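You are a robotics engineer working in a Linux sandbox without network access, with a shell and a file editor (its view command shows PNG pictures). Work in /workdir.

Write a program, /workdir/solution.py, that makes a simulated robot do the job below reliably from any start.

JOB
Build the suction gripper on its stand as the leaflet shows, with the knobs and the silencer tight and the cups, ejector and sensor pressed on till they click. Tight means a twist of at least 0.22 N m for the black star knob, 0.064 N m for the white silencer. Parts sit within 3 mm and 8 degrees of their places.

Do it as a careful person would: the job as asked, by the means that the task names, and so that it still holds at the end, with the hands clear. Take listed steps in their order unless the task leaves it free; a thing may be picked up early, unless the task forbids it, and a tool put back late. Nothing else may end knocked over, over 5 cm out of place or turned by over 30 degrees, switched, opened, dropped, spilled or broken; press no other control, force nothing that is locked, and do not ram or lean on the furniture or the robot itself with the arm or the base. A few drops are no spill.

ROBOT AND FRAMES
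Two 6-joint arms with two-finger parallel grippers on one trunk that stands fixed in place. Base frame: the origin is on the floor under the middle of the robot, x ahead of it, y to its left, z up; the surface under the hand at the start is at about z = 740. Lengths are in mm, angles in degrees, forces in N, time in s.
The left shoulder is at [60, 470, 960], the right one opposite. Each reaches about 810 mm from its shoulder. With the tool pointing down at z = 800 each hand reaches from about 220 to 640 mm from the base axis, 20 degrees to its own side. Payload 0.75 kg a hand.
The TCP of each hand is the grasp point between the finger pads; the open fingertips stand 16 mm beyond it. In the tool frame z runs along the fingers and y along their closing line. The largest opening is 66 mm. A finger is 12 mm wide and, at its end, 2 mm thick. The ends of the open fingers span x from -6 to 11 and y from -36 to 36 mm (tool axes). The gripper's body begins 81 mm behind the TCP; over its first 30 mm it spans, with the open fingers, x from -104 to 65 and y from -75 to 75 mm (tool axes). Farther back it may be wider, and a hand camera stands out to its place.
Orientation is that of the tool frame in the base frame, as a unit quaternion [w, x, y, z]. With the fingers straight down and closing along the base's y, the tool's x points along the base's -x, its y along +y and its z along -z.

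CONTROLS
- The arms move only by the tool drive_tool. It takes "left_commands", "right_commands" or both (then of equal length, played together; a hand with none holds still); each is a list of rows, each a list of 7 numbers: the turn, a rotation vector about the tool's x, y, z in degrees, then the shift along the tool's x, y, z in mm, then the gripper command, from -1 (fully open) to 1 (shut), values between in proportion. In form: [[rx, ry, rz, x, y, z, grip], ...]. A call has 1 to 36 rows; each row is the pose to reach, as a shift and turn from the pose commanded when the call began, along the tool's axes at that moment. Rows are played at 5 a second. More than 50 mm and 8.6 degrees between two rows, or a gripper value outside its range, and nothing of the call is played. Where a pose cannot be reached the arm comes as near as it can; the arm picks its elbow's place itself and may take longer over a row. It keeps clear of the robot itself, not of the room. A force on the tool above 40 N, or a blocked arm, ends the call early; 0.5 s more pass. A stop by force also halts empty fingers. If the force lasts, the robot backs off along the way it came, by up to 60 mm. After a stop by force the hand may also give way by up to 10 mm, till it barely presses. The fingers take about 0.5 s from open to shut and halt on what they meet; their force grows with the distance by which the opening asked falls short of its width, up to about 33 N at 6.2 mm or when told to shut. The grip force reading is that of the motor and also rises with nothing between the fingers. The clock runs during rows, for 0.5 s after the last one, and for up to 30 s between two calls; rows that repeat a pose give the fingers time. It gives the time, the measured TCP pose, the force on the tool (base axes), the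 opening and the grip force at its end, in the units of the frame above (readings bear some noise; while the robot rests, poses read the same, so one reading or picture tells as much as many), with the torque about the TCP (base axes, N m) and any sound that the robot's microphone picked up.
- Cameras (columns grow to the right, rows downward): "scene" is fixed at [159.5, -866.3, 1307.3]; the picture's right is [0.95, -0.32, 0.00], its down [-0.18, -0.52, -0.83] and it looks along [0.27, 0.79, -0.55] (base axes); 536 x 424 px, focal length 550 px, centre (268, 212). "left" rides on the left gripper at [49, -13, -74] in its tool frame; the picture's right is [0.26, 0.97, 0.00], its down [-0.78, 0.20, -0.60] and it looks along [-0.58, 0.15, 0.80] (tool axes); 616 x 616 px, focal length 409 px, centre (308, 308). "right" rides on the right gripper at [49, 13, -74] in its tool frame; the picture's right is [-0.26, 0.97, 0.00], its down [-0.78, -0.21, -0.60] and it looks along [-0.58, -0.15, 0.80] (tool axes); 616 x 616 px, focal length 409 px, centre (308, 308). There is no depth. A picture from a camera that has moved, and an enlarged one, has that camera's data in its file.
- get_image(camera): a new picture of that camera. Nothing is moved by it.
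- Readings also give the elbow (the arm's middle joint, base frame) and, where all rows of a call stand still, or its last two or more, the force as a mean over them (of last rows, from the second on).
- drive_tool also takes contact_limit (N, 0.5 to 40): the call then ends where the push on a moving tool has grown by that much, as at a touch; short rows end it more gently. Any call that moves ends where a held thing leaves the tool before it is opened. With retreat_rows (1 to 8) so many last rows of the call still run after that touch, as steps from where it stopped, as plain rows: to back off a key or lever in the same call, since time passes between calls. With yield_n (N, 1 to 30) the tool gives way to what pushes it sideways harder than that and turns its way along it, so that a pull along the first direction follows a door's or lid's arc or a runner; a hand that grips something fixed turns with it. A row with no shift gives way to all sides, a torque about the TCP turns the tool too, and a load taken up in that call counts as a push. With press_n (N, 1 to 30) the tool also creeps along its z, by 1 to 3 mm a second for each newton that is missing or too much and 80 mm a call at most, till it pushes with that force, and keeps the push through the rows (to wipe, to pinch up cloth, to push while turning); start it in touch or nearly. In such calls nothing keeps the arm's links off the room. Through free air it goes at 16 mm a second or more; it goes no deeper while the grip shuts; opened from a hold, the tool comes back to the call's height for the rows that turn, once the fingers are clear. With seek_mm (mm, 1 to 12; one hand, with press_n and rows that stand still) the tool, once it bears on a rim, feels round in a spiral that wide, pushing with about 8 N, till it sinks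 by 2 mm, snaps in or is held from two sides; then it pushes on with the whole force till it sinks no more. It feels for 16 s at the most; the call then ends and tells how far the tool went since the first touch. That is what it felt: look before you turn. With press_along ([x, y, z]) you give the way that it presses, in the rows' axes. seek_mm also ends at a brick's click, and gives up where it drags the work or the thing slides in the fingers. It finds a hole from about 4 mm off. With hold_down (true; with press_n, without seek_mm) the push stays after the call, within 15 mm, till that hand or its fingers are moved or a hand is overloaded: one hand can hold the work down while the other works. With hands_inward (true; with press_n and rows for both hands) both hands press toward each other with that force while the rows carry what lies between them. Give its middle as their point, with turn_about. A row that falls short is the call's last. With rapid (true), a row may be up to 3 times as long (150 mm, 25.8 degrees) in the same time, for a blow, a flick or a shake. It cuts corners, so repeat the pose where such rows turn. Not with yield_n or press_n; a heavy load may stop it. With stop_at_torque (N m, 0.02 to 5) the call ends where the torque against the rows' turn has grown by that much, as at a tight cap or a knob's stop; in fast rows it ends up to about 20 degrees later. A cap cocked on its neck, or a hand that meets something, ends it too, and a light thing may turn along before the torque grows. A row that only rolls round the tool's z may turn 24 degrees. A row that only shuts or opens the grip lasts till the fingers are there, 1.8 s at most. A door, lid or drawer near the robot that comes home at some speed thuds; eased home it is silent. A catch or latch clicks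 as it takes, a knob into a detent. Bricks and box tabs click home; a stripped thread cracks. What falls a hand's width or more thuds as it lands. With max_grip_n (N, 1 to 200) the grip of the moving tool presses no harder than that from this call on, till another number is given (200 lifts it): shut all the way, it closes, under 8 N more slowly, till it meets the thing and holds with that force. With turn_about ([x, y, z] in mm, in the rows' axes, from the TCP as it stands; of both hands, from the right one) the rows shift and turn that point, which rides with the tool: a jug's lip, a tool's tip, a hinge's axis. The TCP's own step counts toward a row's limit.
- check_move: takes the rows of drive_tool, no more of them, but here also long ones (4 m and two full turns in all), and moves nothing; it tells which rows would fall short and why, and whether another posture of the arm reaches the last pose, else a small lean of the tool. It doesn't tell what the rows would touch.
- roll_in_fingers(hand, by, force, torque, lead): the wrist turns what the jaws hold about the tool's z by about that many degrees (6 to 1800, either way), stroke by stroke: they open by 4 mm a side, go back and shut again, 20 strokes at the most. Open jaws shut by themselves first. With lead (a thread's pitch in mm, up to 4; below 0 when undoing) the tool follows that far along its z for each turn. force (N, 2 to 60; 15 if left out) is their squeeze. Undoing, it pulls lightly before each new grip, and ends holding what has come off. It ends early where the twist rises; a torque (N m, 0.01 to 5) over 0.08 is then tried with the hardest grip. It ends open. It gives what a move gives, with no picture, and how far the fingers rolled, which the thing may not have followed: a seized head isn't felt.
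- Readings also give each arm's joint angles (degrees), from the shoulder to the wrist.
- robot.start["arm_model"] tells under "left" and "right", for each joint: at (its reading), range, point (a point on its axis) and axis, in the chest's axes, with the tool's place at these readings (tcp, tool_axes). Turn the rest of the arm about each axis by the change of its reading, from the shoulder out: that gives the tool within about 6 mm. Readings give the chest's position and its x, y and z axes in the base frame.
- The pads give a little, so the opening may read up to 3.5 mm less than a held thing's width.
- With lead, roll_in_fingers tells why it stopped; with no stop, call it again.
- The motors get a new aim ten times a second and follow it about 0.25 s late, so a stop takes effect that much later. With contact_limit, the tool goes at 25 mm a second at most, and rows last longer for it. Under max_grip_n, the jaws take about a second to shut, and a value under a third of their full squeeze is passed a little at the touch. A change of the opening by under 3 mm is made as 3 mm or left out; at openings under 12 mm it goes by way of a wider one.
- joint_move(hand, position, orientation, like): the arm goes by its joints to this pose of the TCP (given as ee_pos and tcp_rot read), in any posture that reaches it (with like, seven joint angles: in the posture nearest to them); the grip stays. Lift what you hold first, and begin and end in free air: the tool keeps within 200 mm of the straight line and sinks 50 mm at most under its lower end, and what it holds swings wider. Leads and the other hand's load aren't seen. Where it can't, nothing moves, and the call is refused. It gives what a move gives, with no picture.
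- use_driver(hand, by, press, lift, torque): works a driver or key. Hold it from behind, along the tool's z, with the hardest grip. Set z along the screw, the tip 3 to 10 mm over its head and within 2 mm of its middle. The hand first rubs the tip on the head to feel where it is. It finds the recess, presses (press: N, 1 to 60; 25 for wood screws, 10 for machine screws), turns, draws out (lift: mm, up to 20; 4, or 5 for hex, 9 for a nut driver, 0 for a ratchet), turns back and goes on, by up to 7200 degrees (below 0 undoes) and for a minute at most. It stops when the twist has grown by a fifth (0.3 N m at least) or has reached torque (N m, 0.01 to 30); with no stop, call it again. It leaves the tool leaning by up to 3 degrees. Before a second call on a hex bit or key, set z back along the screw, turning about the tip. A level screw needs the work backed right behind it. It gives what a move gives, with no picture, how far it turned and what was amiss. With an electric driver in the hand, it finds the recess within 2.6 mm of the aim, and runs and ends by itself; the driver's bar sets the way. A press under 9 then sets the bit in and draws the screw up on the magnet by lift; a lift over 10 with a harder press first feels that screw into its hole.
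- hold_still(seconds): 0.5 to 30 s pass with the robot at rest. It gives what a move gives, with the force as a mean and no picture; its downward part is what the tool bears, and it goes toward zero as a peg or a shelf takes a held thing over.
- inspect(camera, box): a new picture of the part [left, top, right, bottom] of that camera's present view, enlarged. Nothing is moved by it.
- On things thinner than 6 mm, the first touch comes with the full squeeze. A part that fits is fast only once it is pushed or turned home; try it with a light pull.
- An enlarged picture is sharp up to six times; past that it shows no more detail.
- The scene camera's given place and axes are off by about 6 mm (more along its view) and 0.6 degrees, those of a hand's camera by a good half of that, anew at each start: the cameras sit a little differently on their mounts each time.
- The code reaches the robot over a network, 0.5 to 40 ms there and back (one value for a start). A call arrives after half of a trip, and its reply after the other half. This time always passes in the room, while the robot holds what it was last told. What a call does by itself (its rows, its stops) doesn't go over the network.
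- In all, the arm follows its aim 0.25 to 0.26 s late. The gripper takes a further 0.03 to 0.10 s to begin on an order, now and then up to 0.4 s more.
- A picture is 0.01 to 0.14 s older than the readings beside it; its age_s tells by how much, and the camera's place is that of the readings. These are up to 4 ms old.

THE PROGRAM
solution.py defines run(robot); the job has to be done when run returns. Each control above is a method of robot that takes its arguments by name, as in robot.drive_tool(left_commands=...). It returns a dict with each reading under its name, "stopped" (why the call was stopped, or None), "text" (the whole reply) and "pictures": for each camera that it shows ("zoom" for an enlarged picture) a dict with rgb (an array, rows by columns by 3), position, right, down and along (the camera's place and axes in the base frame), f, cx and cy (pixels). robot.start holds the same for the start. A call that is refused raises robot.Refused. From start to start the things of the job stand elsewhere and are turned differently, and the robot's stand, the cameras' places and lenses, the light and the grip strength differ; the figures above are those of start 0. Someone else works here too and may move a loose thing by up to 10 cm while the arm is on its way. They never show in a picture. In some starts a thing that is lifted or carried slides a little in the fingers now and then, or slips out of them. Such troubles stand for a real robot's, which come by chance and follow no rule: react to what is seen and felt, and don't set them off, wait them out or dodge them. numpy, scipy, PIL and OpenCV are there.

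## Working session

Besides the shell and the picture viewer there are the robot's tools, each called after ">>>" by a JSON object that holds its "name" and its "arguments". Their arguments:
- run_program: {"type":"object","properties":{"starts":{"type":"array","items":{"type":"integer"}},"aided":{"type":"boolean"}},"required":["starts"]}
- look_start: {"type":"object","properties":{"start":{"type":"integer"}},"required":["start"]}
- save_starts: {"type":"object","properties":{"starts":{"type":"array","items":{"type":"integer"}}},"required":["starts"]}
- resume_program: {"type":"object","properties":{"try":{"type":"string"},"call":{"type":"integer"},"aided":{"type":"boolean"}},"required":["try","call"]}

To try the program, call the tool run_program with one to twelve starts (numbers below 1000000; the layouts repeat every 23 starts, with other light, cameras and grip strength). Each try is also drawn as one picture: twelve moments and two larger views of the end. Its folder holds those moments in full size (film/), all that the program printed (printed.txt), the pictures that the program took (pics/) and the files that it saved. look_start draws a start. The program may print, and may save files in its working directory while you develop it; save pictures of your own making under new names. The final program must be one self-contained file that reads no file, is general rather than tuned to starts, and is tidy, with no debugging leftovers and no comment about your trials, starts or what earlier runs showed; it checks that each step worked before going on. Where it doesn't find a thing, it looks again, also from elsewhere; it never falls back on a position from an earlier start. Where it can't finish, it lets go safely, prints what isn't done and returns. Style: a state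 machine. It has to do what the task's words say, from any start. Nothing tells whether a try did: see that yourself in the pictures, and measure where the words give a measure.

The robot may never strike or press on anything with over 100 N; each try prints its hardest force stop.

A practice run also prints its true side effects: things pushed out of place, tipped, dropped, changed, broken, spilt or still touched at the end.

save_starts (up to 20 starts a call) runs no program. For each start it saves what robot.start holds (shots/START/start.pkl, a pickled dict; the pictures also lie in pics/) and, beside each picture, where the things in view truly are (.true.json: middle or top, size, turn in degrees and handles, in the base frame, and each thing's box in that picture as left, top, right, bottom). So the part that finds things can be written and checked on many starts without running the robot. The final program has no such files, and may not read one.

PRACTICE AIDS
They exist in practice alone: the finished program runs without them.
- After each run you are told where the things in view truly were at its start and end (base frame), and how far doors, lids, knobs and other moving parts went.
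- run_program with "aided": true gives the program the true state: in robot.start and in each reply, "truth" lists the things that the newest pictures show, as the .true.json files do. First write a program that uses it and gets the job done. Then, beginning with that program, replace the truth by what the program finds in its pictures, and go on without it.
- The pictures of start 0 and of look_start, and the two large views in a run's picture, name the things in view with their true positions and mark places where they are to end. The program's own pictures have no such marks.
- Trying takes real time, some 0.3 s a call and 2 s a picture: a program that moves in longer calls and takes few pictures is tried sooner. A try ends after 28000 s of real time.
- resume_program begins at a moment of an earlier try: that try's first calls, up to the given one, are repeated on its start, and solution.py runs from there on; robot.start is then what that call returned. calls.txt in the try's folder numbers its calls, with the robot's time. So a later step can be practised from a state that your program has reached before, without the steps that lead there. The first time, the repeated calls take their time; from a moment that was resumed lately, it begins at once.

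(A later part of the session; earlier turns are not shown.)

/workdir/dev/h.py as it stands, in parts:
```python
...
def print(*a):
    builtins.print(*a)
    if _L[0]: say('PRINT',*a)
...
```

>>> {"name": "run_program", "arguments": {"starts": [90,91,92,93,94,95], "aided": true}}

```text
start 90: the program ran to its end; ended at 675 s after 212 calls; force stops 0; side effects: none; picture: runs/054_start90/film.png
truly, at the start (base frame, mm): green spring middle [513.0, -83.0, 751.0], turned -138.0 degrees; red cross arm middle [344.0, 253.0, 769.0], turned 90.0 degrees; red cross arm middle [312.0, -166.0, 769.0], turned -89.0 degrees; green spring middle [536.0, 79.0, 751.0], turned 163.0 degrees; green spring middle [220.0, -296.0, 751.0], turned 111.0 degrees; brass collar middle [542.0, 254.0, 746.0], turned -170.0 degrees; brass collar middle [485.0, 160.0, 746.0], turned 91.0 degrees; brass collar middle [493.0, -136.0, 746.0], turned 30.0 degrees; green spring middle [280.0, -229.0, 751.0], turned -159.0 degrees; brass collar middle [489.0, -221.0, 746.0], turned 92.0 degrees; blue suction cup middle [393.0, 330.0, 754.0], turned 122.0 degrees; blue suction cup middle [319.0, 376.0, 754.0], turned -35.0 degrees; blue suction cup middle [556.0, -182.0, 754.0], turned 40.0 degrees; blue suction cup middle [449.0, -204.0, 754.0], turned -177.0 degrees; grey vacuum ejector middle [485.0, -2.0, 751.0], turned 86.0 degrees; black star knob middle [361.0, -264.0, 753.0], turned -178.0 degrees
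truly, at the end (base frame, mm): green spring middle [513.0, -83.0, 751.0], turned -138.0 degrees; red cross arm middle [351.0, 173.0, 779.0], turned -89.0 degrees; red cross arm middle [312.0, -166.0, 769.0], turned -89.0 degrees; green spring middle [536.0, 79.0, 751.0], turned 163.0 degrees; green spring middle [220.0, -296.0, 751.0], turned 111.0 degrees; brass collar middle [493.0, -136.0, 746.0], turned 30.0 degrees; green spring middle [280.0, -229.0, 751.0], turned -159.0 degrees; brass collar middle [489.0, -221.0, 746.0], turned 92.0 degrees; blue suction cup middle [393.0, 330.0, 754.0], turned 122.0 degrees; blue suction cup middle [319.0, 376.0, 754.0], turned -35.0 degrees; blue suction cup middle [556.0, -182.0, 754.0], turned 40.0 degrees; blue suction cup middle [449.0, -204.0, 754.0], turned -177.0 degrees; grey vacuum ejector middle [485.0, -2.0, 751.0], turned 86.0 degrees; black star knob middle [361.0, -264.0, 753.0], turned -178.0 degrees; white silencer middle [388.0, -210.0, 749.0], turned -173.0 degrees; part sensor middle [619.0, -274.0, 749.0], turned 157.0 degrees
left cross arm, align: the part has left the fingers
left cross arm, verify: the part is not on its seat
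left cross arm, approach: no grasp is within reach
left cross arm, approach: no grasp is within reach
left cross arm, approach: no grasp is within reach
left cross arm, approach: no grasp is within reach
left cross arm, approach: no grasp is within reach
left cross arm, approach: no grasp is within reach
left cross arm, approach: no grasp is within reach
Not done: left cross arm, right cross arm, left star knob, right star knob, sensor, ejector, silencer, first left spring, second left spring, first right spring, second right spring, first left collar, second left collar, first right collar, second right collar, first left cup, second left cup, first right cup, second right cup.
done 212 0 cpu 137 MB 357

start 91: the program ran to its end; ended at 2072 s after 1047 calls; force stops 0; side effects: none; picture: runs/054_start91/film.png
truly, at the start (base frame, mm): green spring middle [287.0, 403.0, 751.0], turned 82.0 degrees; red cross arm middle [364.0, 212.0, 769.0], turned 102.0 degrees; red cross arm middle [571.0, -495.0, 769.0], turned 89.0 degrees; green spring middle [601.0, 290.0, 751.0], turned 93.0 degrees; green spring middle [271.0, 26.0, 751.0], turned 25.0 degrees; brass collar middle [545.0, -73.0, 746.0], turned 8.0 degrees; brass collar middle [502.0, 259.0, 746.0], turned 158.0 degrees; brass collar middle [378.0, -322.0, 746.0], turned -106.0 degrees; green spring middle [461.0, -306.0, 751.0], turned 151.0 degrees; brass collar middle [535.0, -307.0, 746.0], turned 38.0 degrees; blue suction cup middle [472.0, 400.0, 754.0], turned 139.0 degrees; blue suction cup middle [542.0, 153.0, 754.0], turned -133.0 degrees; black star knob middle [564.0, -194.0, 753.0], turned 110.0 degrees; blue suction cup middle [385.0, -225.0, 754.0], turned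 35.0 degrees; blue suction cup middle [297.0, -167.0, 754.0], turned -109.0 degrees; grey vacuum ejector middle [469.0, 309.0, 751.0], turned -6.0 degrees
truly, at the end (base frame, mm): green spring middle [333.0, 90.0, 813.0], turned 39.0 degrees; red cross arm middle [399.0, 91.0, 819.0], turned 91.0 degrees; red cross arm middle [402.0, -130.0, 819.0], turned 90.0 degrees; green spring middle [464.0, 92.0, 813.0], turned 79.0 degrees; green spring middle [335.0, -130.0, 813.0], turned 25.0 degrees; brass collar middle [333.0, 90.0, 830.0], turned -11.0 degrees; brass collar middle [465.0, 92.0, 830.0], turned 146.0 degrees; brass collar middle [336.0, -130.0, 830.0], turned -75.0 degrees; green spring middle [468.0, -129.0, 813.0], turned 129.0 degrees; brass collar middle [467.0, -129.0, 830.0], turned 84.0 degrees; blue suction cup middle [333.0, 90.0, 851.0], turned 96.0 degrees; blue suction cup middle [465.0, 92.0, 851.0], turned -132.0 degrees; black star knob middle [401.0, -129.0, 815.0], turned 62.0 degrees; blue suction cup middle [336.0, -130.0, 851.0], turned 51.0 degrees; blue suction cup middle [468.0, -129.0, 851.0], turned -49.0 degrees; grey vacuum ejector middle [400.0, 9.0, 808.0], turned -90.0 degrees
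right star knob, align: the part has left the fingers
sensor, align: the part has left the fingers
second right spring, align: the part has left the fingers
second right spring, verify: the part is not on its seat
second left collar, align: the part has left the fingers
The suction gripper is built.
done 1047 19 cpu 155 MB 365

start 92: the program ran to its end; ended at 2021 s after 988 calls; force stops 0; side effects: none; picture: runs/054_start92/film.png
truly, at the start (base frame, mm): green spring middle [282.0, 51.0, 751.0], turned 8.0 degrees; red cross arm middle [293.0, 291.0, 769.0], turned 178.0 degrees; red cross arm middle [439.0, -327.0, 769.0], turned 88.0 degrees; green spring middle [383.0, 207.0, 751.0], turned 109.0 degrees; green spring middle [352.0, -380.0, 751.0], turned -180.0 degrees; brass collar middle [672.0, 312.0, 746.0], turned -124.0 degrees; brass collar middle [404.0, 397.0, 746.0], turned -12.0 degrees; brass collar middle [458.0, -387.0, 746.0], turned -145.0 degrees; green spring middle [515.0, -47.0, 751.0], turned -8.0 degrees; brass collar middle [618.0, -192.0, 746.0], turned 17.0 degrees; blue suction cup middle [454.0, 236.0, 754.0], turned -178.0 degrees; blue suction cup middle [556.0, 267.0, 754.0], turned 123.0 degrees; black star knob middle [454.0, 178.0, 753.0], turned 115.0 degrees; blue suction cup middle [335.0, -439.0, 754.0], turned 33.0 degrees; blue suction cup middle [280.0, -285.0, 754.0], turned 65.0 degrees; grey vacuum ejector middle [536.0, 193.0, 751.0], turned -45.0 degrees
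truly, at the end (base frame, mm): green spring middle [465.0, 88.0, 813.0], turned -40.0 degrees; red cross arm middle [399.0, 91.0, 819.0], turned -92.0 degrees; red cross arm middle [398.0, -130.0, 819.0], turned 89.0 degrees; brass collar middle [465.0, 89.0, 830.0], turned -169.0 degrees; blue suction cup middle [454.0, 236.0, 754.0], turned -178.0 degrees; blue suction cup middle [556.0, 267.0, 754.0], turned 123.0 degrees; black star knob middle [400.0, 91.0, 815.0], turned 110.0 degrees; blue suction cup middle [335.0, -439.0, 754.0], turned 33.0 degrees; blue suction cup middle [280.0, -285.0, 754.0], turned 65.0 degrees; grey vacuum ejector middle [400.0, 9.0, 808.0], turned -91.0 degrees; black star knob middle [399.0, -129.0, 815.0], turned -129.0 degrees; white silencer middle [400.0, 9.0, 833.0], turned -96.0 degrees; part sensor middle [399.0, -65.0, 812.0], turned 45.0 degrees
left cross arm, align: the part has left the fingers
sensor, align: the part has left the fingers
first left spring, align: the part has left the fingers
first right collar, align: the part has left the fingers
first right collar, verify: the part is not on its seat
No part was found for the first right collar.
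Not done: first right collar, first left cup, second left cup, first right cup, second right cup.
done 988 14 cpu 168 MB 365

start 93: the program ran to its end; ended at 2878 s after 1497 calls; force stops 0; side effects: none; picture: runs/054_start93/film.png
truly, at the start (base frame, mm): green spring middle [285.0, 169.0, 751.0], turned 162.0 degrees; red cross arm middle [453.0, 234.0, 769.0], turned -84.0 degrees; red cross arm middle [673.0, -339.0, 769.0], turned 19.0 degrees; green spring middle [435.0, 315.0, 751.0], turned -99.0 degrees; green spring middle [531.0, -185.0, 751.0], turned -34.0 degrees; brass collar middle [580.0, 102.0, 746.0], turned 146.0 degrees; brass collar middle [641.0, 405.0, 746.0], turned 83.0 degrees; brass collar middle [603.0, -423.0, 746.0], turned 96.0 degrees; green spring middle [608.0, 141.0, 751.0], turned 137.0 degrees; brass collar middle [513.0, -225.0, 746.0], turned 118.0 degrees; blue suction cup middle [476.0, 393.0, 754.0], turned -14.0 degrees; blue suction cup middle [450.0, 510.0, 754.0], turned -72.0 degrees; black star knob middle [597.0, 200.0, 753.0], turned 153.0 degrees; blue suction cup middle [327.0, -391.0, 754.0], turned 128.0 degrees; blue suction cup middle [351.0, -70.0, 754.0], turned 63.0 degrees; grey vacuum ejector middle [635.0, 270.0, 751.0], turned -78.0 degrees
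truly, at the end (base frame, mm): green spring middle [516.0, 139.0, 813.0], turned 161.0 degrees; red cross arm middle [450.0, 140.0, 819.0], turned -91.0 degrees; red cross arm middle [449.0, -80.0, 819.0], turned -90.0 degrees; green spring middle [385.0, 141.0, 813.0], turned -114.0 degrees; green spring middle [515.0, -80.0, 813.0], turned -22.0 degrees; brass collar middle [384.0, 141.0, 830.0], turned -53.0 degrees; brass collar middle [516.0, 140.0, 830.0], turned 23.0 degrees; brass collar middle [383.0, -79.0, 830.0], turned 144.0 degrees; green spring middle [383.0, -80.0, 813.0], turned 100.0 degrees; brass collar middle [515.0, -80.0, 830.0], turned 10.0 degrees; blue suction cup middle [384.0, 141.0, 851.0], turned -43.0 degrees; blue suction cup middle [516.0, 139.0, 851.0], turned -143.0 degrees; black star knob middle [451.0, 140.0, 815.0], turned 92.0 degrees; blue suction cup middle [383.0, -79.0, 851.0], turned 151.0 degrees; blue suction cup middle [515.0, -80.0, 851.0], turned 107.0 degrees; grey vacuum ejector middle [450.0, 58.0, 808.0], turned 89.0 degrees
left cross arm, check_spot: the part is not where it was put
left cross arm, align: the part has left the fingers
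sensor, align: the part has left the fingers
sensor, align: the way is blocked
silencer, align: the part has left the fingers
silencer, insert: the part does not go on
silencer, insert: the part does not go on
silencer, insert: the part does not go on
silencer, insert: the part does not go on
silencer, insert: the part does not go on
first left spring, align: the part has left the fingers
first right collar, align: the part has left the fingers
second left collar, approach: the part is not where it was
first left cup, align: the part has left the fingers
The suction gripper is built.
done 1497 19 cpu 253 MB 354

start 94: the program ran to its end; ended at 2393 s after 1150 calls; force stops 0; side effects: none; picture: runs/054_start94/film.png
truly, at the start (base frame, mm): green spring middle [655.0, 272.0, 751.0], turned 45.0 degrees; red cross arm middle [343.0, 447.0, 769.0], turned 51.0 degrees; red cross arm middle [422.0, -315.0, 769.0], turned 105.0 degrees; green spring middle [504.0, 24.0, 751.0], turned 21.0 degrees; green spring middle [408.0, -237.0, 751.0], turned -17.0 degrees; brass collar middle [275.0, 50.0, 746.0], turned -113.0 degrees; brass collar middle [557.0, -70.0, 746.0], turned -136.0 degrees; brass collar middle [350.0, -377.0, 746.0], turned -39.0 degrees; green spring middle [336.0, -255.0, 751.0], turned 154.0 degrees; brass collar middle [514.0, -63.0, 746.0], turned 119.0 degrees; blue suction cup middle [465.0, 255.0, 754.0], turned 141.0 degrees; blue suction cup middle [245.0, 281.0, 754.0], turned 40.0 degrees; black star knob middle [523.0, 78.0, 753.0], turned 154.0 degrees; blue suction cup middle [572.0, -210.0, 754.0], turned -27.0 degrees; blue suction cup middle [474.0, -423.0, 754.0], turned -178.0 degrees; grey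 vacuum ejector middle [560.0, 241.0, 751.0], turned 130.0 degrees
truly, at the end (base frame, mm): red cross arm middle [401.0, 90.0, 819.0], turned 90.0 degrees; red cross arm middle [399.0, -129.0, 819.0], turned 89.0 degrees; green spring middle [467.0, 91.0, 813.0], turned -12.0 degrees; green spring middle [465.0, -131.0, 813.0], turned -2.0 degrees; brass collar middle [467.0, 89.0, 830.0], turned -143.0 degrees; brass collar middle [465.0, -131.0, 830.0], turned -139.0 degrees; brass collar middle [333.0, -128.0, 830.0], turned -10.0 degrees; green spring middle [334.0, -128.0, 813.0], turned 154.0 degrees; blue suction cup middle [467.0, 90.0, 851.0], turned 75.0 degrees; blue suction cup middle [335.0, 91.0, 851.0], turned 9.0 degrees; black star knob middle [401.0, 91.0, 815.0], turned -92.0 degrees; blue suction cup middle [465.0, -131.0, 851.0], turned -122.0 degrees; blue suction cup middle [333.0, -128.0, 851.0], turned -136.0 degrees; grey vacuum ejector middle [400.0, 9.0, 808.0], turned -91.0 degrees; black star knob middle [399.0, -129.0, 815.0], turned -151.0 degrees; white silencer middle [400.0, 9.0, 833.0], turned -62.0 degrees
left cross arm, align: the part has left the fingers
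left cross arm, verify: the part is not on its seat
ejector, grasp: the fingers do not get down to the part
first left spring, align: the part has left the fingers
first right collar, align: the part has left the fingers
first right collar, verify: the part is not on its seat
first left cup, align: the part has left the fingers
The suction gripper is built.
done 1150 19 cpu 182 MB 354

start 95: the program ran to its end; ended at 1893 s after 937 calls; force stops 0; side effects: none; picture: runs/054_start95/film.png
truly, at the start (base frame, mm): green spring middle [593.0, 228.0, 751.0], turned 89.0 degrees; red cross arm middle [592.0, 346.0, 769.0], turned 147.0 degrees; red cross arm middle [411.0, -525.0, 769.0], turned -152.0 degrees; green spring middle [258.0, 39.0, 751.0], turned 134.0 degrees; green spring middle [525.0, 46.0, 751.0], turned -28.0 degrees; brass collar middle [423.0, 355.0, 746.0], turned -88.0 degrees; brass collar middle [368.0, 349.0, 746.0], turned -175.0 degrees; brass collar middle [477.0, -311.0, 746.0], turned 81.0 degrees; green spring middle [263.0, -196.0, 751.0], turned 165.0 degrees; brass collar middle [250.0, -117.0, 746.0], turned 63.0 degrees; blue suction cup middle [581.0, -35.0, 754.0], turned -156.0 degrees; blue suction cup middle [484.0, 388.0, 754.0], turned -160.0 degrees; black star knob middle [577.0, 99.0, 753.0], turned -119.0 degrees; blue suction cup middle [515.0, -156.0, 754.0], turned 140.0 degrees; blue suction cup middle [318.0, -309.0, 754.0], turned -168.0 degrees; grey vacuum ejector middle [386.0, 230.0, 751.0], turned -83.0 degrees
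truly, at the end (base frame, mm): green spring middle [465.0, 89.0, 813.0], turned 69.0 degrees; red cross arm middle [400.0, 89.0, 819.0], turned 90.0 degrees; red cross arm middle [398.0, -131.0, 819.0], turned -90.0 degrees; green spring middle [334.0, 90.0, 813.0], turned 99.0 degrees; brass collar middle [465.0, 89.0, 830.0], turned 157.0 degrees; green spring middle [332.0, -131.0, 813.0], turned 123.0 degrees; blue suction cup middle [334.0, 89.0, 851.0], turned -142.0 degrees; blue suction cup middle [466.0, 89.0, 851.0], turned 168.0 degrees; black star knob middle [399.0, 89.0, 815.0], turned -179.0 degrees; blue suction cup middle [332.0, -131.0, 851.0], turned 48.0 degrees; blue suction cup middle [464.0, -132.0, 851.0], turned -156.0 degrees; grey vacuum ejector middle [399.0, 7.0, 808.0], turned 89.0 degrees; black star knob middle [399.0, -131.0, 815.0], turned 91.0 degrees; white silencer middle [399.0, 7.0, 833.0], turned 92.0 degrees; part sensor middle [399.0, -67.0, 812.0], turned 61.0 degrees
right star knob, align: the part has left the fingers
silencer, approach: no grasp is within reach
silencer, approach: no grasp is within reach
second right spring, align: the part has left the fingers
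second left collar, align: the part has left the fingers
The suction gripper is built.
done 937 19 cpu 168 MB 363
```

```bash
cd /workdir && for s in 90 91 92 93 94 95; do echo == $s; grep -hE "DROPPED|FALLEN|fallen|PRINT" runs/054_start$s/log.txt runs/054_start$s/*/log.txt 2>/dev/null | cut -c1-220; done; ls runs/054_start90 | head
```

```text
== 90
      DROPPED left cross arm 1 [348.5 141.4 790. ] [('red cross arm', [351.0, 173.0, 779.0], 171)]
      PRINT left cross arm, align: the part has left the fingers
      PRINT left cross arm, verify: the part is not on its seat
      fallen sup 0.39 n 58 err 0.48 sd [6.93, 4.36, 1.0, 3.12, 1.94, 3.67]
      FALLEN [-0.9 -3.4  1.8  1.3  3.   0.2]
      fallen sup 0.49 n 70 err 0.53 sd [4.51, 4.35, 0.99, 1.14, 1.48, 3.07]
      FALLEN [-3.   4.8 -0.5 -9.7  1.4 -1.9]
      fallen sup 0.48 n 89 err 0.44 sd [1.44, 2.54, 0.28, 2.18, 0.42, 2.74]
      FALLEN [-2.   0.   1.   2.2  4.1  0.8]
      PRINT left cross arm, approach: no grasp is within reach
      PRINT left cross arm, approach: no grasp is within reach
      PRINT left cross arm, approach: no grasp is within reach
      PRINT left cross arm, approach: no grasp is within reach
      PRINT left cross arm, approach: no grasp is within reach
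      PRINT left cross arm, approach: no grasp is within reach
      PRINT left cross arm, approach: no grasp is within reach
      PRINT Not done: left cross arm, right cross arm, left star knob, right star knob, sensor, ejector, silencer, first left spring, second left spring, first right spring, second right spring, first left collar, second
      PRINT done 212 0 cpu 137 MB 357
== 91
      DROPPED right star knob 1 [ 399.  -134.9  802. ] [('black star knob', [400.0, -130.0, 822.0], 0)]
      PRINT right star knob, align: the part has left the fingers
      fallen sup 1.00 n 76 err 0.19 sd [1.68, 2.3, 0.82, 0.96, 0.59, 0.71]
      FALLEN [ 0.3 -1.5  2.  -0.8  0.7  7.3]
      DROPPED sensor 2 [399.2 -70.9 790. ] []
      PRINT sensor, align: the part has left the fingers
      fallen sup 0.75 n 48 err 0.46 sd [0.63, 1.27, 7.64, 1.0, 0.37, 1.55]
      FALLEN [ 2.   5.4 -2.2  7.8  2.7  4. ]
      DROPPED ejector 1 [399.4   3.1 790. ] [('grey vacuum ejector', [401.0, 18.0, 813.0], 7)]
      DROPPED second right spring 1 [ 334.1 -135.2  801.8] [('green spring', [263.0, -189.0, 746.0], 90)]
      PRINT second right spring, align: the part has left the fingers
      PRINT second right spring, verify: the part is not on its seat
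      fallen sup 0.81 n 13 err 0.45 sd [3.08, 5.43, 9.86, 2.32, 1.27, 3.59]
      FALLEN [-2.   3.4  0.2  3.3  3.3  2.1]
      fallen sup 0.56 n 10 err 0.50 sd [4.34, 5.7, 9.88, 2.29, 1.64, 3.73]
      FALLEN [-0.2  2.6 -0.1 -0.6 -4.6  0.7]
      fallen sup 0.43 n 10 err 0.32 sd [5.82, 2.02, 9.87, 0.55, 1.6, 3.69]
      FALLEN [-3.2 -5.3  0.5  2.2  1.5  0.5]
      DROPPED second left collar 2 [333.4  85.3 824.9] [('brass collar', [333.0, 91.0, 830.0], 0)]
      PRINT second left collar, align: the part has left the fingers
      DROPPED second right cup 2 [ 334.2 -135.3  835.8] [('blue suction cup', [332.0, -130.0, 859.0], 4), ('blue suction cup', [297.0, -167.0, 754.0], 0)]
      PRINT The suction gripper is built.
      PRINT done 1047 19 cpu 155 MB 365
== 92
      DROPPED left cross arm 1 [398.8  92.5 790. ] [('red cross arm', [399.0, 90.0, 819.0], 0)]
      PRINT left cross arm, align: the part has left the fingers
      DROPPED sensor 1 [401.5 -63.5 790. ] []
      PRINT sensor, align: the part has left the fingers
      fallen sup 0.86 n 44 err 0.36 sd [0.9, 4.17, 6.75, 2.83, 0.6, 1.41]
      FALLEN [ 0.9 -0.8  0.4 -0.7  0.7  0.6]
      DROPPED ejector 2 [400.2  10.5 790. ] [('grey vacuum ejector', [400.0, 7.0, 809.0], 0)]
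      DROPPED silencer 1 [400.3  10.3 815.3] [('white silencer', [400.0, 8.0, 836.0], 0)]
      DROPPED first left spring 2 [332.1  92.3 803.3] [('green spring', [282.0, 51.0, 751.0], 0), ('green spring', [333.0, 92.0, 813.0], 0)]
      PRINT first left spring, align: the part has left the fingers
      DROPPED first right collar 1 [ 468.6 -127.3  823.4] [('brass collar', [466.0, -130.0, 848.0], 24)]
      PRINT first right collar, align: the part has left the fingers
      PRINT first right collar, verify: the part is not on its seat
      fallen sup 0.55 n 17 err 0.57 sd [4.76, 5.4, 8.74, 1.15, 0.81, 3.0]
      FALLEN [-0.5 -1.5 -0.5  0.3  1.3 -0.7]
      fallen sup 0.47 n 15 err 0.53 sd [4.1, 6.82, 8.56, 1.81, 0.77, 3.2]
      FALLEN [ 4.2  1.8 -0.6  6.4 -1.8  3.5]
      fallen sup 0.62 n 20 err 0.56 sd [5.44, 3.79, 8.97, 0.51, 1.17, 3.06]
      FALLEN [-2.5  0.7  0.2 -1.   0.8  0.7]
      PRINT No part was found for the first right collar.
      PRINT Not done: first right collar, first left cup, second left cup, first right cup, second right cup.
      PRINT done 988 14 cpu 168 MB 365
== 93
      PRINT left cross arm, check_spot: the part is not where it was put
      DROPPED left cross arm 1 [448.3 139.5 790. ] [('red cross arm', [450.0, 139.0, 819.0], 0)]
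      PRINT left cross arm, align: the part has left the fingers
      DROPPED sensor 1 [449.  -16.5 790. ] []
      PRINT sensor, align: the part has left the fingers
      fallen sup 0.42 n 21 err 0.59 sd [1.2, 3.78, 9.13, 2.29, 0.69, 3.0]
      FALLEN [-1.9 -1.4  0.6 -0.4  0.6 -0.2]
      fallen sup 0.63 n 32 err 0.40 sd [0.75, 0.76, 7.2, 0.52, 0.47, 2.07]
      FALLEN [-4.7 -5.   0.1 -4.1  4.1  0.7]
      fallen sup 0.67 n 28 err 0.44 sd [4.15, 3.76, 7.47, 2.36, 2.52, 2.37]
      FALLEN [ 3.6 -4.7 -0.2 -3.2 -3.   0.8]
      PRINT sensor, align: the way is blocked
      DROPPED ejector 2 [448.7  57.5 790. ] [('grey vacuum ejector', [450.0, 58.0, 809.0], 0)]
      DROPPED silencer 1 [448.8  57.3 815. ] []
      PRINT silencer, align: the part has left the fingers
      fallen sup 0.99 n 59 err 0.26 sd [1.14, 1.03, 6.28, 0.45, 0.61, 2.11]
      FALLEN [-0.7 -0.3  1.9  0.6 -0.3  3.5]
      PRINT silencer, insert: the part does not go on
      PRINT silencer, insert: the part does not go on
      PRINT silencer, insert: the part does not go on
      PRINT silencer, insert: the part does not go on
      PRINT silencer, insert: the part does not go on
      DROPPED first left spring 2 [512.5 138.5 800. ] [('green spring', [517.0, 139.0, 813.0], 0)]
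      PRINT first left spring, align: the part has left the fingers
      DROPPED first right collar 1 [515.5 -80.5 823.9] [('brass collar', [516.0, -80.0, 830.0], 0)]
      PRINT first right collar, align: the part has left the fingers
      PRINT second left collar, approach: the part is not where it was
      DROPPED first left cup 1 [512.4 138.3 834.1] [('blue suction cup', [516.0, 139.0, 852.0], 0)]
      PRINT first left cup, align: the part has left the fingers
      fallen sup 1.00 n 67 err 0.16 sd [0.78, 0.83, 3.82, 0.38, 0.32, 0.7]
      FALLEN [-0.3  0.1 -1.2  1.5  2.3  2.8]
      PRINT The suction gripper is built.
      PRINT done 1497 19 cpu 253 MB 354
== 94
      DROPPED left cross arm 1 [395.7  89.8 790. ] [('red cross arm', [396.0, 179.0, 769.0], 0)]
      PRINT left cross arm, align: the part has left the fingers
      PRINT left cross arm, verify: the part is not on its seat
      fallen sup 0.23 n 38 err 0.61 sd [1.68, 1.96, 0.44, 1.01, 0.85, 3.25]
      FALLEN [ 4.8  2.5  0.  -5.5 -3.   1.3]
      fallen sup 0.14 n 32 err 0.67 sd [2.15, 1.81, 0.56, 0.42, 0.8, 0.93]
      FALLEN [ 1.   1.4  1.3 -9.9 -1.6 -1.4]
      fallen sup 0.21 n 38 err 0.67 sd [1.43, 2.27, 0.23, 2.13, 0.42, 2.73]
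      FALLEN [ 0.5  1.8 -0.9 -1.3  3.8  0.8]
      DROPPED sensor 1 [396.9 -66.2 790. ] []
      PRINT ejector, grasp: the fingers do not get down to the part
      DROPPED ejector 2 [396.3   7.8 790. ] [('grey vacuum ejector', [400.0, 9.0, 809.0], 0)]
      DROPPED silencer 1 [396.4   7.8 815. ] []
      DROPPED first left spring 2 [461.7  90.8 802.1] [('green spring', [467.0, 90.0, 813.0], 0)]
      PRINT first left spring, align: the part has left the fingers
      DROPPED first right collar 1 [ 464.3 -131.   823.3] []
      PRINT first right collar, align: the part has left the fingers
      PRINT first right collar, verify: the part is not on its seat
      fallen sup 0.41 n 11 err 0.48 sd [4.04, 6.93, 9.57, 1.41, 0.49, 3.36]
      FALLEN [-0.4 -0.1 -0.4 -3.7  2.6 -0.8]
      fallen sup 0.61 n 14 err 0.60 sd [5.03, 4.95, 9.53, 0.9, 0.81, 3.39]
      FALLEN [-0.7 -0.2 -0.2 -4.4  1.9 -1.2]
      fallen sup 0.39 n 12 err 0.35 sd [4.34, 4.99, 9.21, 0.95, 0.79, 3.42]
      FALLEN [ 1.6  0.5  0.1  0.4 -1.  -0.4]
      DROPPED first left cup 1 [461.8  90.9 836.2] [('blue suction cup', [461.0, 87.0, 855.0], 29)]
      PRINT first left cup, align: the part has left the fingers
      fallen sup 1.00 n 65 err 0.21 sd [0.9, 0.91, 4.1, 0.4, 0.38, 0.76]
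      FALLEN [ 0.1  0.  -0.5  0.7 -0.2  0.4]
      PRINT The suction gripper is built.
      PRINT done 1150 19 cpu 182 MB 354
== 95
      DROPPED right star knob 1 [ 398.1 -132.9  802. ] [('black star knob', [400.0, -130.0, 822.0], 0)]
      PRINT right star knob, align: the part has left the fingers
      fallen sup 1.00 n 77 err 0.23 sd [1.85, 2.17, 0.94, 0.92, 0.65, 0.7]
      FALLEN [ 0.1 -1.4 -0.1  0.7 -0.1  7.1]
      DROPPED sensor 2 [398.8 -68.9 790. ] []
      DROPPED ejector 1 [399.6   5.1 790. ] [('grey vacuum ejector', [400.0, 7.0, 810.0], 6)]
      PRINT silencer, approach: no grasp is within reach
      PRINT silencer, approach: no grasp is within reach
      DROPPED second right spring 1 [ 463.  -134.4  802.4] [('green spring', [464.0, -132.0, 813.0], 0)]
      PRINT second right spring, align: the part has left the fingers
      DROPPED second left collar 2 [335.   87.5 826.8] [('brass collar', [334.0, 89.0, 830.0], 0)]
      PRINT second left collar, align: the part has left the fingers
      DROPPED second right cup 2 [ 463.8 -134.5  836.5] [('blue suction cup', [515.0, -156.0, 754.0], 0), ('blue suction cup', [464.0, -132.0, 852.0], 0)]
      PRINT The suction gripper is built.
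      PRINT done 937 19 cpu 168 MB 363
calls.txt
ck_102_recover.pkl
ck_104_look_round.pkl
ck_109_approach.pkl
ck_109_choose.pkl
ck_112_recover.pkl
ck_114_look_round.pkl
ck_119_choose.pkl
ck_119_search.pkl
ck_148_approach.pkl
```

```bash
cd /workdir && grep -nE "^[a-z_]+ silencer|OFFSET|in hand|PRINT|move " runs/054_start93/log.txt | awk '/silencer/{f=1} f' | head -120 | cut -c1-170
```

```text
1080:approach silencer @581
1087:grasp silencer @585
1088:      move right lean -42 w 18 [32.0, 32.0] pad [ 2.5  0.  11.5] cost 6.18 seated False at [ 436.  -554.3  747.8]
1098:align silencer @591
1104:      in hand [-0.1 -1.4  0.6  0.4 -0.1  0.4]
1105:      OFFSET [-7.8 -5.   1.6] [-0.1 -0.3 -0. ]
1106:set_down silencer @595
1112:release silencer @599
1116:check_spot silencer @602
1120:approach silencer @603
1127:grasp silencer @607
1128:      move left lean 0 w 18 [32.0, 26.0] pad [0.  0.  6.5] cost 0.34 seated True at [290.6 211.1 758.4]
1138:align silencer @613
1144:      PRINT silencer, align: the part has left the fingers
1145:recover silencer @617
1148:look_at_seat silencer @619
1153:approach silencer @621
1158:grasp silencer @623
1159:      move left lean 0 w 18 [32.0, 26.0] pad [0.  0.  6.5] cost 1.24 seated True at [449.1  58.1 835.5]
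1171:align silencer @631
1175:      in hand [-0.1 -0.5  0.   0.2 -0.  -1.1]
1180:      OFFSET [-2.9 -1.6 22. ] [-0.1  0.   0. ]
1186:      in hand [-0.1 -0.8 -0.   0.5 -0.1 -1.5]
1191:      OFFSET [ 2.  -0.4 18.1] [ 0.1  0.1 -0. ]
1195:      in hand [-0.1 -0.9 -0.1  0.6 -0.1 -1.6]
1200:      OFFSET [-0.2 -0.  15.6] [ 0.3 -0.1 -0. ]
1201:insert silencer @639
1205:      in hand [-0.  -1.  -0.   0.6 -0.1 -1.5]
1210:      OFFSET [-1.   0.4  9.9] [-0.2 -0.2  0. ]
1214:      in hand [-0.  -1.1  0.   0.6 -0.1 -1.7]
1219:      OFFSET [-0.   0.1  9.9] [-0.3 -0.2  0. ]
1221:align silencer @644
1225:      in hand [-0.  -1.2  0.1  0.7 -0.  -1.8]
1230:      OFFSET [-4.8  0.1 19.8] [-0.4  1.  -0. ]
1236:      in hand [-0.  -1.2  0.2  0.7 -0.1 -1.8]
1241:      OFFSET [ 1.5 -0.2 15.8] [ 0.5 -0.2 -0. ]
1245:      in hand [-0.  -1.2  0.3  0.7 -0.1 -1.8]
1250:      OFFSET [ 1.1 -0.3 14.3] [ 0.5  0.3 -0. ]
1251:insert silencer @652
1255:      in hand [-0.  -1.5  0.3  0.7 -0.1 -1.6]
1260:      OFFSET [ 1.6 -0.9 10.3] [-0.3  0.2  0. ]
1264:      in hand [-0.  -1.5  0.5  0.8 -0.1 -1.7]
1269:      OFFSET [ 2.1 -1.4 10.2] [-0.5  0.   0. ]
1271:align silencer @657
1275:      in hand [-0.1 -1.5  0.5  0.7 -0.  -1.5]
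1280:      OFFSET [-2.2 -3.2 25.8] [-1.5 -0.   0. ]
1285:      in hand [-0.  -1.6  0.6  0.8 -0.1 -1.8]
1290:      OFFSET [ 1.1 -0.2 18.5] [ 0.3 -0.1 -0. ]
1294:      in hand [-0.1 -1.6  0.6  0.8 -0.1 -1.7]
1299:      OFFSET [-1.6 -0.9 13.1] [ 0.  -0.1  0. ]
1304:      in hand [-0.1 -1.7  0.6  0.9 -0.1 -1.8]
1309:      OFFSET [ 1.9 -1.2 17.2] [ 0.4 -0.1 -0. ]
1316:      in hand [-0.1 -1.8  0.7  0.9 -0.1 -1.7]
1321:      OFFSET [-1.5 -0.3 12.7] [ 0.4  0.1 -0. ]
1322:insert silencer @672
1326:      in hand [-0.1 -2.   0.7  0.8 -0.1 -1.7]
1331:      OFFSET [-0.  -1.6  9.9] [-0.3 -0.2  0. ]
1335:      in hand [-0.1 -2.1  0.6  0.9 -0.1 -1.7]
1340:      OFFSET [-1.4 -2.1  8.3] [-0.6 -0.3  0. ]
1342:align silencer @677
1346:      in hand [-0.  -2.   0.7  0.9 -0.1 -1.8]
1351:      OFFSET [ 3.8 -0.3 28.8] [-2.3  0.   0. ]
1355:      in hand [-0.1 -2.1  0.6  0.9 -0.1 -1.6]
1360:      OFFSET [-1.3  2.9 15. ] [ 0.4  0.3 -0. ]
1364:      in hand [-0.1 -2.1  0.6  0.9 -0.1 -1.8]
1369:      OFFSET [ 1.7  0.  15.1] [ 0.5 -0.2 -0. ]
1373:      in hand [-0.1 -2.1  0.6  0.9 -0.1 -1.7]
1378:      OFFSET [ 0.7  1.6 14.3] [ 0.4 -0.1 -0. ]
1379:insert silencer @685
1383:      in hand [ 0.1 -2.4  0.6  0.9 -0.  -1.5]
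1388:      OFFSET [1.3 1.2 9.9] [-0.1 -0.1  0. ]
1392:      in hand [ 0.1 -2.4  0.6  0.9 -0.  -1.5]
1397:      OFFSET [ 0.7  0.6 10.1] [-0.4 -0.1  0. ]
1399:align silencer @690
1403:      in hand [ 0.1 -2.4  0.6  0.9 -0.  -1.7]
1408:      OFFSET [ 0.5  1.8 24.8] [-1.9  1.3 -0. ]
1414:      in hand [ 0.1 -2.5  0.6  1.  -0.  -1.7]
1419:      OFFSET [-1.3  1.5 16.6] [ 0.3 -0.2  0. ]
1420:insert silencer @696
1424:      in hand [ 0.2 -2.7  0.6  0.9 -0.  -1.4]
1429:      OFFSET [-0.3  0.1  9.8] [-0.2 -0.3  0. ]
1433:      in hand [ 0.3 -2.8  0.6  1.  -0.  -1.6]
1438:      OFFSET [0.8 0.  9.9] [-0.5 -0.4  0. ]
1440:align silencer @701
1444:      in hand [ 0.3 -2.8  0.6  1.   0.  -1.8]
1449:      OFFSET [ 2.4 -1.  26.7] [-2.5  0.8  0. ]
1453:      in hand [ 0.3 -2.9  0.5  1.1  0.  -1.8]
1458:      OFFSET [-0.1 -1.  13.7] [ 0.3 -0.1 -0. ]
1459:insert silencer @705
1463:      in hand [ 0.2 -3.2  0.5  1.  -0.  -1.5]
1468:      OFFSET [ 0.2 -1.4 10. ] [-0.3 -0.1  0. ]
1472:      in hand [ 0.2 -3.3  0.4  1.1 -0.  -1.6]
1477:      OFFSET [ 0.5 -2.  10.1] [-0.6 -0.3  0. ]
1478:      PRINT silencer, insert: the part does not go on
1479:recover silencer @709
1481:align silencer @710
1485:      in hand [ 0.2 -3.2  0.4  1.1 -0.  -1.6]
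1490:      OFFSET [ 1.7  0.4 25.9] [-3.   1.2  0. ]
1496:      in hand [ 0.2 -3.3  0.4  1.1 -0.  -1.7]
1501:      OFFSET [-2.7 -0.3 15.7] [-0.2 -0.1  0. ]
1505:      in hand [ 0.1 -3.3  0.4  1.1 -0.  -1.6]
1510:      OFFSET [-2.2 -0.3 13.5] [ 0.1  0.1 -0. ]
1511:insert silencer @718
1515:      in hand [ 0.  -3.6  0.3  1.1 -0.1 -1.5]
1520:      OFFSET [-2.5 -1.1 10. ] [-0.3 -0.1  0. ]
1524:      in hand [ 0.  -3.6  0.3  1.1 -0.1 -1.6]
1529:      OFFSET [-1.  -1.4  9.7] [-0.4 -0.3  0. ]
1531:align silencer @723
1535:      in hand [ 0.  -3.5  0.3  1.2 -0.1 -1.7]
1540:      OFFSET [ 2.8  2.7 25.9] [-2.9  1.1  0. ]
1546:      in hand [ 0.  -3.5  0.3  1.  -0.1 -1.4]
1551:      OFFSET [-1.1  1.5 15.6] [-0.2 -0.1  0. ]
1552:insert silencer @729
1556:      in hand [-0.  -3.6  0.3  1.1 -0.1 -1.5]
1561:      OFFSET [-1.2  1.7 10. ] [-0.3 -0.2  0. ]
1565:      in hand [-0.1 -3.7  0.3  1.1 -0.1 -1.5]
1570:      OFFSET [-1.1  1.6 10. ] [-0.4 -0.2  0. ]
1572:align silencer @734
1576:      in hand [ 0.  -3.6  0.3  1.2 -0.  -1.9]
1581:      OFFSET [ 1.4  1.  24.8] [-3.1  1.   0. ]
```

```bash
cd /workdir && grep -n -B12 -A25 "sensor, align: the way is blocked" runs/054_start93/log.txt | cut -c1-220
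```

```text
831-  464 975s drive l left_co=21 p[430.6, 572.7, 787.9] F[-6.62, -3.31, 3.22] M[-0.02, 0.16, 0.05] w31.6 g0.0  
832-  465 pic l
833-      part sup 0.95 n 85 err 0.37 sd [0.39, 0.36, 0.42, 0.17, 0.1, 0.52]
834-      moved [ 0.  -0.1 -0.1 -0.5 -0.  -0.6]
835-  466 977s drive l left_co=9 p[431.8, 572.3, 781.0] F[-8.74, -2.9, 3.34] M[0.11, 0.04, 0.07] w31.6 g0.0  
836-  467 980s drive l left_co=9 p[426.2, 571.2, 778.8] F[-8.85, -2.93, 3.41] M[0.06, 0.12, 0.02] w31.6 g0.0  
837-  468 982s drive l left_co=7 p[427.3, 571.6, 756.5] F[-7.49, -2.83, 3.45] M[-0.08, 0.1, 0.0] w31.6 g0.0  
838-  469 983s drive l left_co=2 max_gri=200 p[427.5, 571.6, 756.5] F[-8.07, -2.85, 3.22] M[0.0, -0.17, 0.01] w16.7 g30.2  
839-      closed 16.70 [-0.  -0.2  0.3 -1.4 -0.2 -0.7]
840-  470 985s drive l left_co=7 p[423.5, 570.3, 784.1] F[8.54, 3.11, -5.62] M[0.01, -0.19, -0.05] w16.7 g29.9  
841-align sensor @470
842-  471 986s drive l left_co=36 p[421.0, 569.7, 853.3] F[6.4, 2.6, -0.1] M[-0.05, 0.1, 0.01] w0.0 g23.7 stopped in row 5 (left hand): the held thing left the tool; the commanded pose is now the measured one 
843:      PRINT sensor, align: the way is blocked
844-recover sensor @471
845-  472 988s drive l left_co=2 p[420.2, 569.3, 854.1] F[-2.41, -0.71, 0.11] M[0.02, -0.14, 0.01] w11.9 g0.1  
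846-  473 990s drive l left_co=8 p[419.7, 570.0, 883.1] F[-0.02, -0.04, -4.6] M[0.04, -0.17, -0.07] w11.9 g0.1  
847-look_round sensor @473
848-  474 995s drive l left_co=24 p[375.1, 593.0, 954.9] F[6.25, 1.81, -0.46] M[0.02, -0.1, 0.11] w66.0 g0.1  
849-  475 pic l
850-  476 1002s drive l left_co=29 p[376.6, 529.4, 953.9] F[5.68, 1.98, -0.48] M[0.06, -0.05, -0.11] w66.0 g0.0  
851-  477 pic l
852-choose sensor @477
853-search sensor @477
854-  478 1008s drive l left_co=23 p[388.4, 429.0, 1046.0] F[-8.24, 0.91, -3.61] M[0.03, -0.11, 0.08] w66.0 g0.0  
855-  479 pic l
856-choose sensor @479
857-approach sensor @479
858-  480 1022s drive l left_co=36 p[351.1, 530.7, 838.8] F[1.5, -0.6, 2.6] M[0.06, 0.16, 0.01] w66.0 g0.1  
859-  481 1023s drive l left_co=4 p[350.9, 530.7, 838.7] F[1.2, -0.26, 2.56] M[0.03, 0.15, 0.03] w66.0 g0.0  
860-  482 pic l
861-      part sup 0.97 n 63 err 0.35 sd [0.39, 0.38, 0.48, 0.85, 0.6, 0.83]
862-      moved [ 0.  -0.1  0.  -0.1 -0.1 -0.1]
863-grasp sensor @482
864-      move left lean 52 w 18 [32.0, 32.0] pad [ 2.5  0.  11.5] cost 8.00 seated False at [285.  495.3 748.5]
865-  483 1029s drive l left_co=11 p[298.7, 500.8, 787.8] F[1.72, 0.95, 1.87] M[0.03, 0.17, 0.01] w32.0 g0.0  
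866-  484 pic l
867-      part sup 0.97 n 104 err 0.55 sd [0.39, 0.38, 0.29, 0.33, 0.26, 0.37]
868-      moved [ 0.1 -0.2  0.2  1.   0.8  1.3]
```

```bash
cd /workdir && awk 'NR>1171' runs/054_start93/log.txt | awk '/^screw silencer/{exit} {print}' > /tmp/seg.txt; python3 - <<'E'
import re
L=open('/tmp/seg.txt').read().split('\n')
st=None;out=[];cur=None
for l in L:
    if l.startswith('insert'): cur=[l.split('@')[1]];out.append(cur);st='i'
    elif l and not l.startswith(' '): st=None
    if st=='i' and 'OFFSET' in l: cur.append(l.strip()[7:].split(']')[0]+']')
    if st=='i' and l.strip().startswith('base [') : cur.append('b'+l.strip()[5:])
for c in out: print(' '.join(c))
E
grep -n "VERIFY" runs/054_start93/log.txt | head -8; sed -n 1201,1220p runs/054_start93/log.txt | cut -c1-200
```

```text
639 b[-0.  -0.  -0.1  0.3  1.6 -0. ] [-1.   0.4  9.9] b[-0.  -0.  -0.1  0.1  0.7 -0. ] [-0.   0.1  9.9]
652 b[ 0.   0.  -0.1 -0.3  0.1 -0. ] [ 1.6 -0.9 10.3] b[ 0.  -0.   0.  -0.2 -0.   0. ] [ 2.1 -1.4 10.2]
672 b[-0.   0.  -0.1  0.5  1.1  0. ] [-0.  -1.6  9.9] b[-0.   0.  -0.  -0.3  0.9  0. ] [-1.4 -2.1  8.3]
685 b[-0.   0.  -0.1  0.2  1.1 -0. ] [1.3 1.2 9.9] b[ 0.   0.  -0.1 -0.2  0.8  0. ] [ 0.7  0.6 10.1]
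696 b[ 0.   0.   0.  -0.3  0.8 -0. ] [-0.3  0.1  9.8] b[-0.  -0.   0.   0.4  0.8 -0. ] [0.8 0.  9.9]
705 b[-0.   0.  -0.1 -0.4  0.4 -0. ] [ 0.2 -1.4 10. ] b[-0.   0.   0.  -0.3  0.5 -0. ] [ 0.5 -2.  10.1]
718 b[ 0.  -0.  -0.1 -0.4  0.8 -0. ] [-2.5 -1.1 10. ] b[ 0.   0.  -0.1 -0.4  1.4  0. ] [-1.  -1.4  9.7]
729 b[ 0.   0.  -0.   0.1  0.7  0. ] [-1.2  1.7 10. ] b[ 0.   0.  -0.1  0.2  0.8 -0. ] [-1.1  1.6 10. ]
741 b[ 0.  -0.  -0.2  0.2  1.6 -0. ] [ 1.8  1.8 10.1] b[ 0.   0.  -0.1 -0.3  0.7 -0. ] [ 1.2  1.4 10.1]
752 b[-0.  -0.  -0.1 -0.4  1.  -0. ] [-2.2 -0.5 10.1] b[-0.   0.  -0.1 -0.3  0.8  0. ] [-1.2 -0.1 10.2]
764 b[ 0.   0.   0.1 -0.4  1.2 -0. ] [ 2.1 -0.4 10. ] b[-0.  -0.   0.1  0.2  0.9 -0. ] [ 2.4  0.1 10.1]
774 b[-0.   0.  -0.1  0.9  0.9  0. ] [-0.   1.9 10.1] b[-0.   0.  -0.1 -0.2  1.2  0. ] [ 0.1  1.8 10.1]
806 b[ 0.  -0.   0.  -0.5  0.1 -0. ] [ 1.1 -1.5 10.7] b[ 0.  -0.   0.1 -0.1 -1.  -0. ] [ 1.2 -1.4 11.3]
815 b[-0.   0.  -0.1  0.5  1.4  0. ] [-0.4  0.5 10.6] b[ 0.   0.  -0.1 -0.4  0.3 -0. ] [-0.7 -0.  10.8]
827 b[-0.  -0.  -0.   0.6  0.1  0. ] [ 0.9  0.4 10.6] b[-0.  -0.  -0.   0.6  0.2  0. ] [ 0.9  0.5 10.9]
836 b[-0.  -0.  -0.   0.   0.5 -0. ] [-0.1 -1.3 10.5] b[-0.   0.  -0.2 -0.5  1.1  0. ] [-1.2 -2.2 10.7]
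847 b[-0.  -0.  -0.1  0.4  0.4  0. ] [-0.1 -0.2 10.9] b[-0.   0.  -0.1 -0.4  0.7  0. ] [-0.8 -0.6 10.8]
856 b[ 0.  -0.  -0.2  0.1 -0.2 -0. ] [ 1.1  1.  11.3] b[ 0.  -0.  -0.2  0.2 -0.1 -0. ] [ 0.9  1.1 11.4]
870 b[-0.   0.  -0.1  0.4  1.1  0. ] [-1.5 -0.2 10.5] b[ 0.   0.  -0.1 -0.2 -0.3 -0. ] [-1.2 -0.4 10.5]
883 b[-0.  -0.  -0.   0.4 -0.  -0. ] [ 0.4  0.9 10.7] b[-0.  -0.  -0.   0.6 -0.2  0. ] [ 0.2  0.7 11.4]
893 b[ 0.  -0.   0.   0.  -0.1 -0. ] [ 2.  -0.8 11.4] b[ 0.   0.  -0.1  0.1 -0.1 -0. ] [ 2.  -0.9 11.5]
905 b[ 0.   0.  -0.  -0.5  0.5  0. ] [ 0.1 -3.4 10.4] b[-0.   0.  -0.  -1.1  0.1 -0. ] [ 0.5 -4.7 11.3]
920 b[-0.  -0.   0.  -0.4 -0.5  0. ] [ 2.3  0.6 10.8] b[-0.  -0.  -0.2 -0.4 -0.5 -0. ] [ 2.5  0.6 10.5]
932 b[-0.  -0.   0.   0.4 -0.1  0. ] [-1.6  1.4 10.4] b[ 0.   0.  -0.1  0.   1.2  0. ] [-1.8  0.9 10.5]
948 b[ 0.   0.   0.  -1.4 -0.1 -0. ] [ 0.4  2.8 10.7] b[ 0.   0.   0.  -0.8  0.1 -0. ] [ 1.2  1.9 10.4]
962 b[-0.   0.  -0.1 -0.5  0.2 -0. ] [ 1.2 -3.1 10.8] b[-0.  -0.  -0.1 -0.5  0.1 -0. ] [ 1.4 -3.6  9.7]
971 b[-0.   0.  -0.   0.4  0.5  0. ] [-1.2 -1.3 10.2] b[ 0.  -0.  -0.1 -0.5 -0.1 -0. ] [-0.8 -2.3 10.3]
985 b[-0.  -0.   0.1  0.1 -0.2 -0. ] [-0.4  1.6 10.3] b[-0.  -0.  -0.   0.4 -0.1 -0. ] [-0.5  1.2 10.4]
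995 b[ 0.  -0.  -0.  -0.4 -0.2 -0. ] [-1.6 -1.8 10.3] b[ 0.   0.  -0.1 -1.   1.7  0. ] [-3.2 -3.2 10.5]
1006 b[-0.  -0.  -0.   0.2  0.2  0. ] [ 1.9 -1.3 10.8] b[-0.  -0.   0.   0.3  0.2  0. ] [ 1.6 -1.4 11.5]
1040 b[ 0.   0.  -0.1  2.5 -1.6  0. ] [2.2 0.8 9.7] b[-0.  -0.  -0.1  3.5  0.7  0.1] [0.5 1.1 9.1]
1054 b[-0.  -0.   0.1  3.   2.   0.1] [ 2.2 -2.4  9.7] b[-0.   0.  -0.2  0.2  0.7  0. ] [ 2.  -2.7  9.4]
1063 b[ 0.   0.  -0.1  1.   2.1  0.1] [ 1.4 -2.  10. ] b[ 0.   0.  -0.  -0.2  1.   0. ] [ 2.4 -2.8  9.6]
1072 b[-0.   0.  -0.6 -0.9  2.9  0.1] [-2.2 -0.3  8.4] b[-0.   0.  -0.  -0.7  2.2  0.1] [-0.6 -0.   5.4]
135:      VERIFY [ 0.3 -0.3 -0.2 -1.7 -1.  -2.3]
241:      VERIFY [-0.3  0.3 -0.3  0.1 -0.2  0.3]
446:      VERIFY [-0.2  0.1 26.1  0.4  0.5  0.5]
657:      VERIFY [  0.3  -0.  -31.3   0.2  -0.8   0. ]
965:      VERIFY [-0.3  0.1  0.2  0.5  0.1  0.3]
1078:      VERIFY [-0.2 -0.3 -0.2  0.3  0.1 -1. ]
2894:      VERIFY [-0.2  0.1 -0.   0.3  0.1  2. ]
2939:      VERIFY [ 0.3  0.4  0.   0.1 -0.1  2. ]
insert silencer @639
  640 1383s drive l left_co=7 p[449.9, 59.0, 854.5] F[5.72, -5.62, 12.06] M[0.23, 0.25, -0.05] w16.7 g30.3  
  641 pic l
      load sup 0.93 n 71 err 0.42 sd [0.37, 0.81, 1.43, 0.42, 0.1, 0.66]
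      in hand [-0.  -1.  -0.   0.6 -0.1 -1.5]
      stand sup 0.64 n 177 err 0.57 sd [0.28, 0.21, 0.07, 0.12, 0.18, 0.29]
      drift [ 0.  -0.1 -0.6 -0.8 -0.7 -0. ]
      base sup 0.36 n 21 err 0.73 sd [0.3, 0.3, 0.76, 0.33, 0.3, 0.4]
      base [-0.  -0.  -0.1  0.3  1.6 -0. ]
      OFFSET [-1.   0.4  9.9] [-0.2 -0.2  0. ]
  642 1385s drive l left_co=5 p[450.0, 59.0, 854.4] F[2.25, -1.94, 14.6] M[0.33, 0.31, -0.05] w16.7 g29.8  
  643 pic l
      load sup 0.93 n 70 err 0.37 sd [0.37, 0.81, 1.42, 0.43, 0.1, 0.66]
      in hand [-0.  -1.1  0.   0.6 -0.1 -1.7]
      stand sup 0.61 n 169 err 0.50 sd [0.28, 0.21, 0.07, 0.12, 0.18, 0.29]
      drift [ 0.  -0.2 -0.6 -0.8 -0.7  0. ]
      base sup 0.23 n 14 err 0.60 sd [0.3, 0.3, 0.7, 0.43, 0.28, 0.39]
      base [-0.  -0.  -0.1  0.1  0.7 -0. ]
      OFFSET [-0.   0.1  9.9] [-0.3 -0.2  0. ]
  644 1387s drive l left_co=5 p[450.0, 59.0, 862.1] F[-0.16, 0.02, -4.59] M[-0.07, -0.08, -0.05] w16.7 g29.7  
```

```bash
cd /workdir && cat dev/vn.py | head -40; python3 dev/vn.py 054_start93 s=500 641 643 1074 620
```

```text
"""vn.py RUN call[:x0,y0,x1,y1] ...  -> m.png with the fits' marks"""
import sys,pickle,glob,cv2,numpy as np
from PIL import Image
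run=sys.argv[1];run=run if '/' in run else sorted(glob.glob(f'/workdir/runs/{run}*'))[0]
rec,notes=pickle.load(open(run+'/rec.pkl','rb'))
first=rec[0][0]-1
def pic(n):
    fs=sorted((f for f in glob.glob(run+'/pics/*.png') if not f.split('/')[-1].startswith('000')),key=lambda f:int(f.split('/')[-1].split('_')[0]))
    have=[(c,k) for c,_,r in rec for k in r.get('pictures',{})]
    fs=fs[len(fs)-len(have):]
    return np.array(Image.open(fs[[c for c,k in have].index(n)]).convert('RGB'))
if __name__=='__main__':
    S=420;ims=[]
    for a in sys.argv[2:]:
        if a.startswith('s='): S=int(a[2:]);continue
        n,_,b=a.partition(':');raw=n.endswith('r');n=int(n.rstrip('r'));im=pic(n);x0,y0,x1,y1=map(int,b.split(',')) if b else (0,0,616,616)
        k=S/max(x1-x0,y1-y0);im=cv2.resize(im[y0:y1,x0:x1],None,fx=k,fy=k,interpolation=cv2.INTER_AREA if k<1 else cv2.INTER_CUBIC)
        for c,tag,pts,good in notes:
            if c==n and not raw:
                for u,g in zip(pts,good): cv2.circle(im,tuple(np.int32(((u-(x0,y0)+.5)*k-.5)*16)),10,((0,255,255) if tag=='load' else (0,255,0)) if g else (255,0,255),-1,cv2.LINE_AA,4)
        cv2.putText(im,str(n),(3,14),0,.5,(255,255,0),1,cv2.LINE_AA);m=np.zeros((S,S,3),np.uint8);m[:im.shape[0],:im.shape[1]]=im[:S,:S];ims.append(m)
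    cols=min(len(ims),max(1,1300//S));ims+=[0*ims[0]]*(-len(ims)%cols)
    Image.fromarray(np.vstack([np.hstack(ims[i:i+cols]) for i in range(0,len(ims),cols)])).save('/workdir/m.png')Traceback (most recent call last):
  File "/workdir/dev/vn.py", line 16, in <module>
    n,_,b=a.partition(':');raw=n.endswith('r');n=int(n.rstrip('r'));im=pic(n);x0,y0,x1,y1=map(int,b.split(',')) if b else (0,0,616,616)
                                                                       ~~~^^^
  File "/workdir/dev/vn.py", line 11, in pic
    return np.array(Image.open(fs[[c for c,k in have].index(n)]).convert('RGB'))
                                  ~~~~~~~~~~~~~~~~~~~~~~~~~^^^
ValueError: 620 is not in list
```

```bash
cd /workdir && python3 dev/vn.py 054_start93 s=640 641r:150,300,500,616 641:150,300,500,616 1074r:150,300,500,616 1074:150,300,500,616
```

```text
(no output)
```

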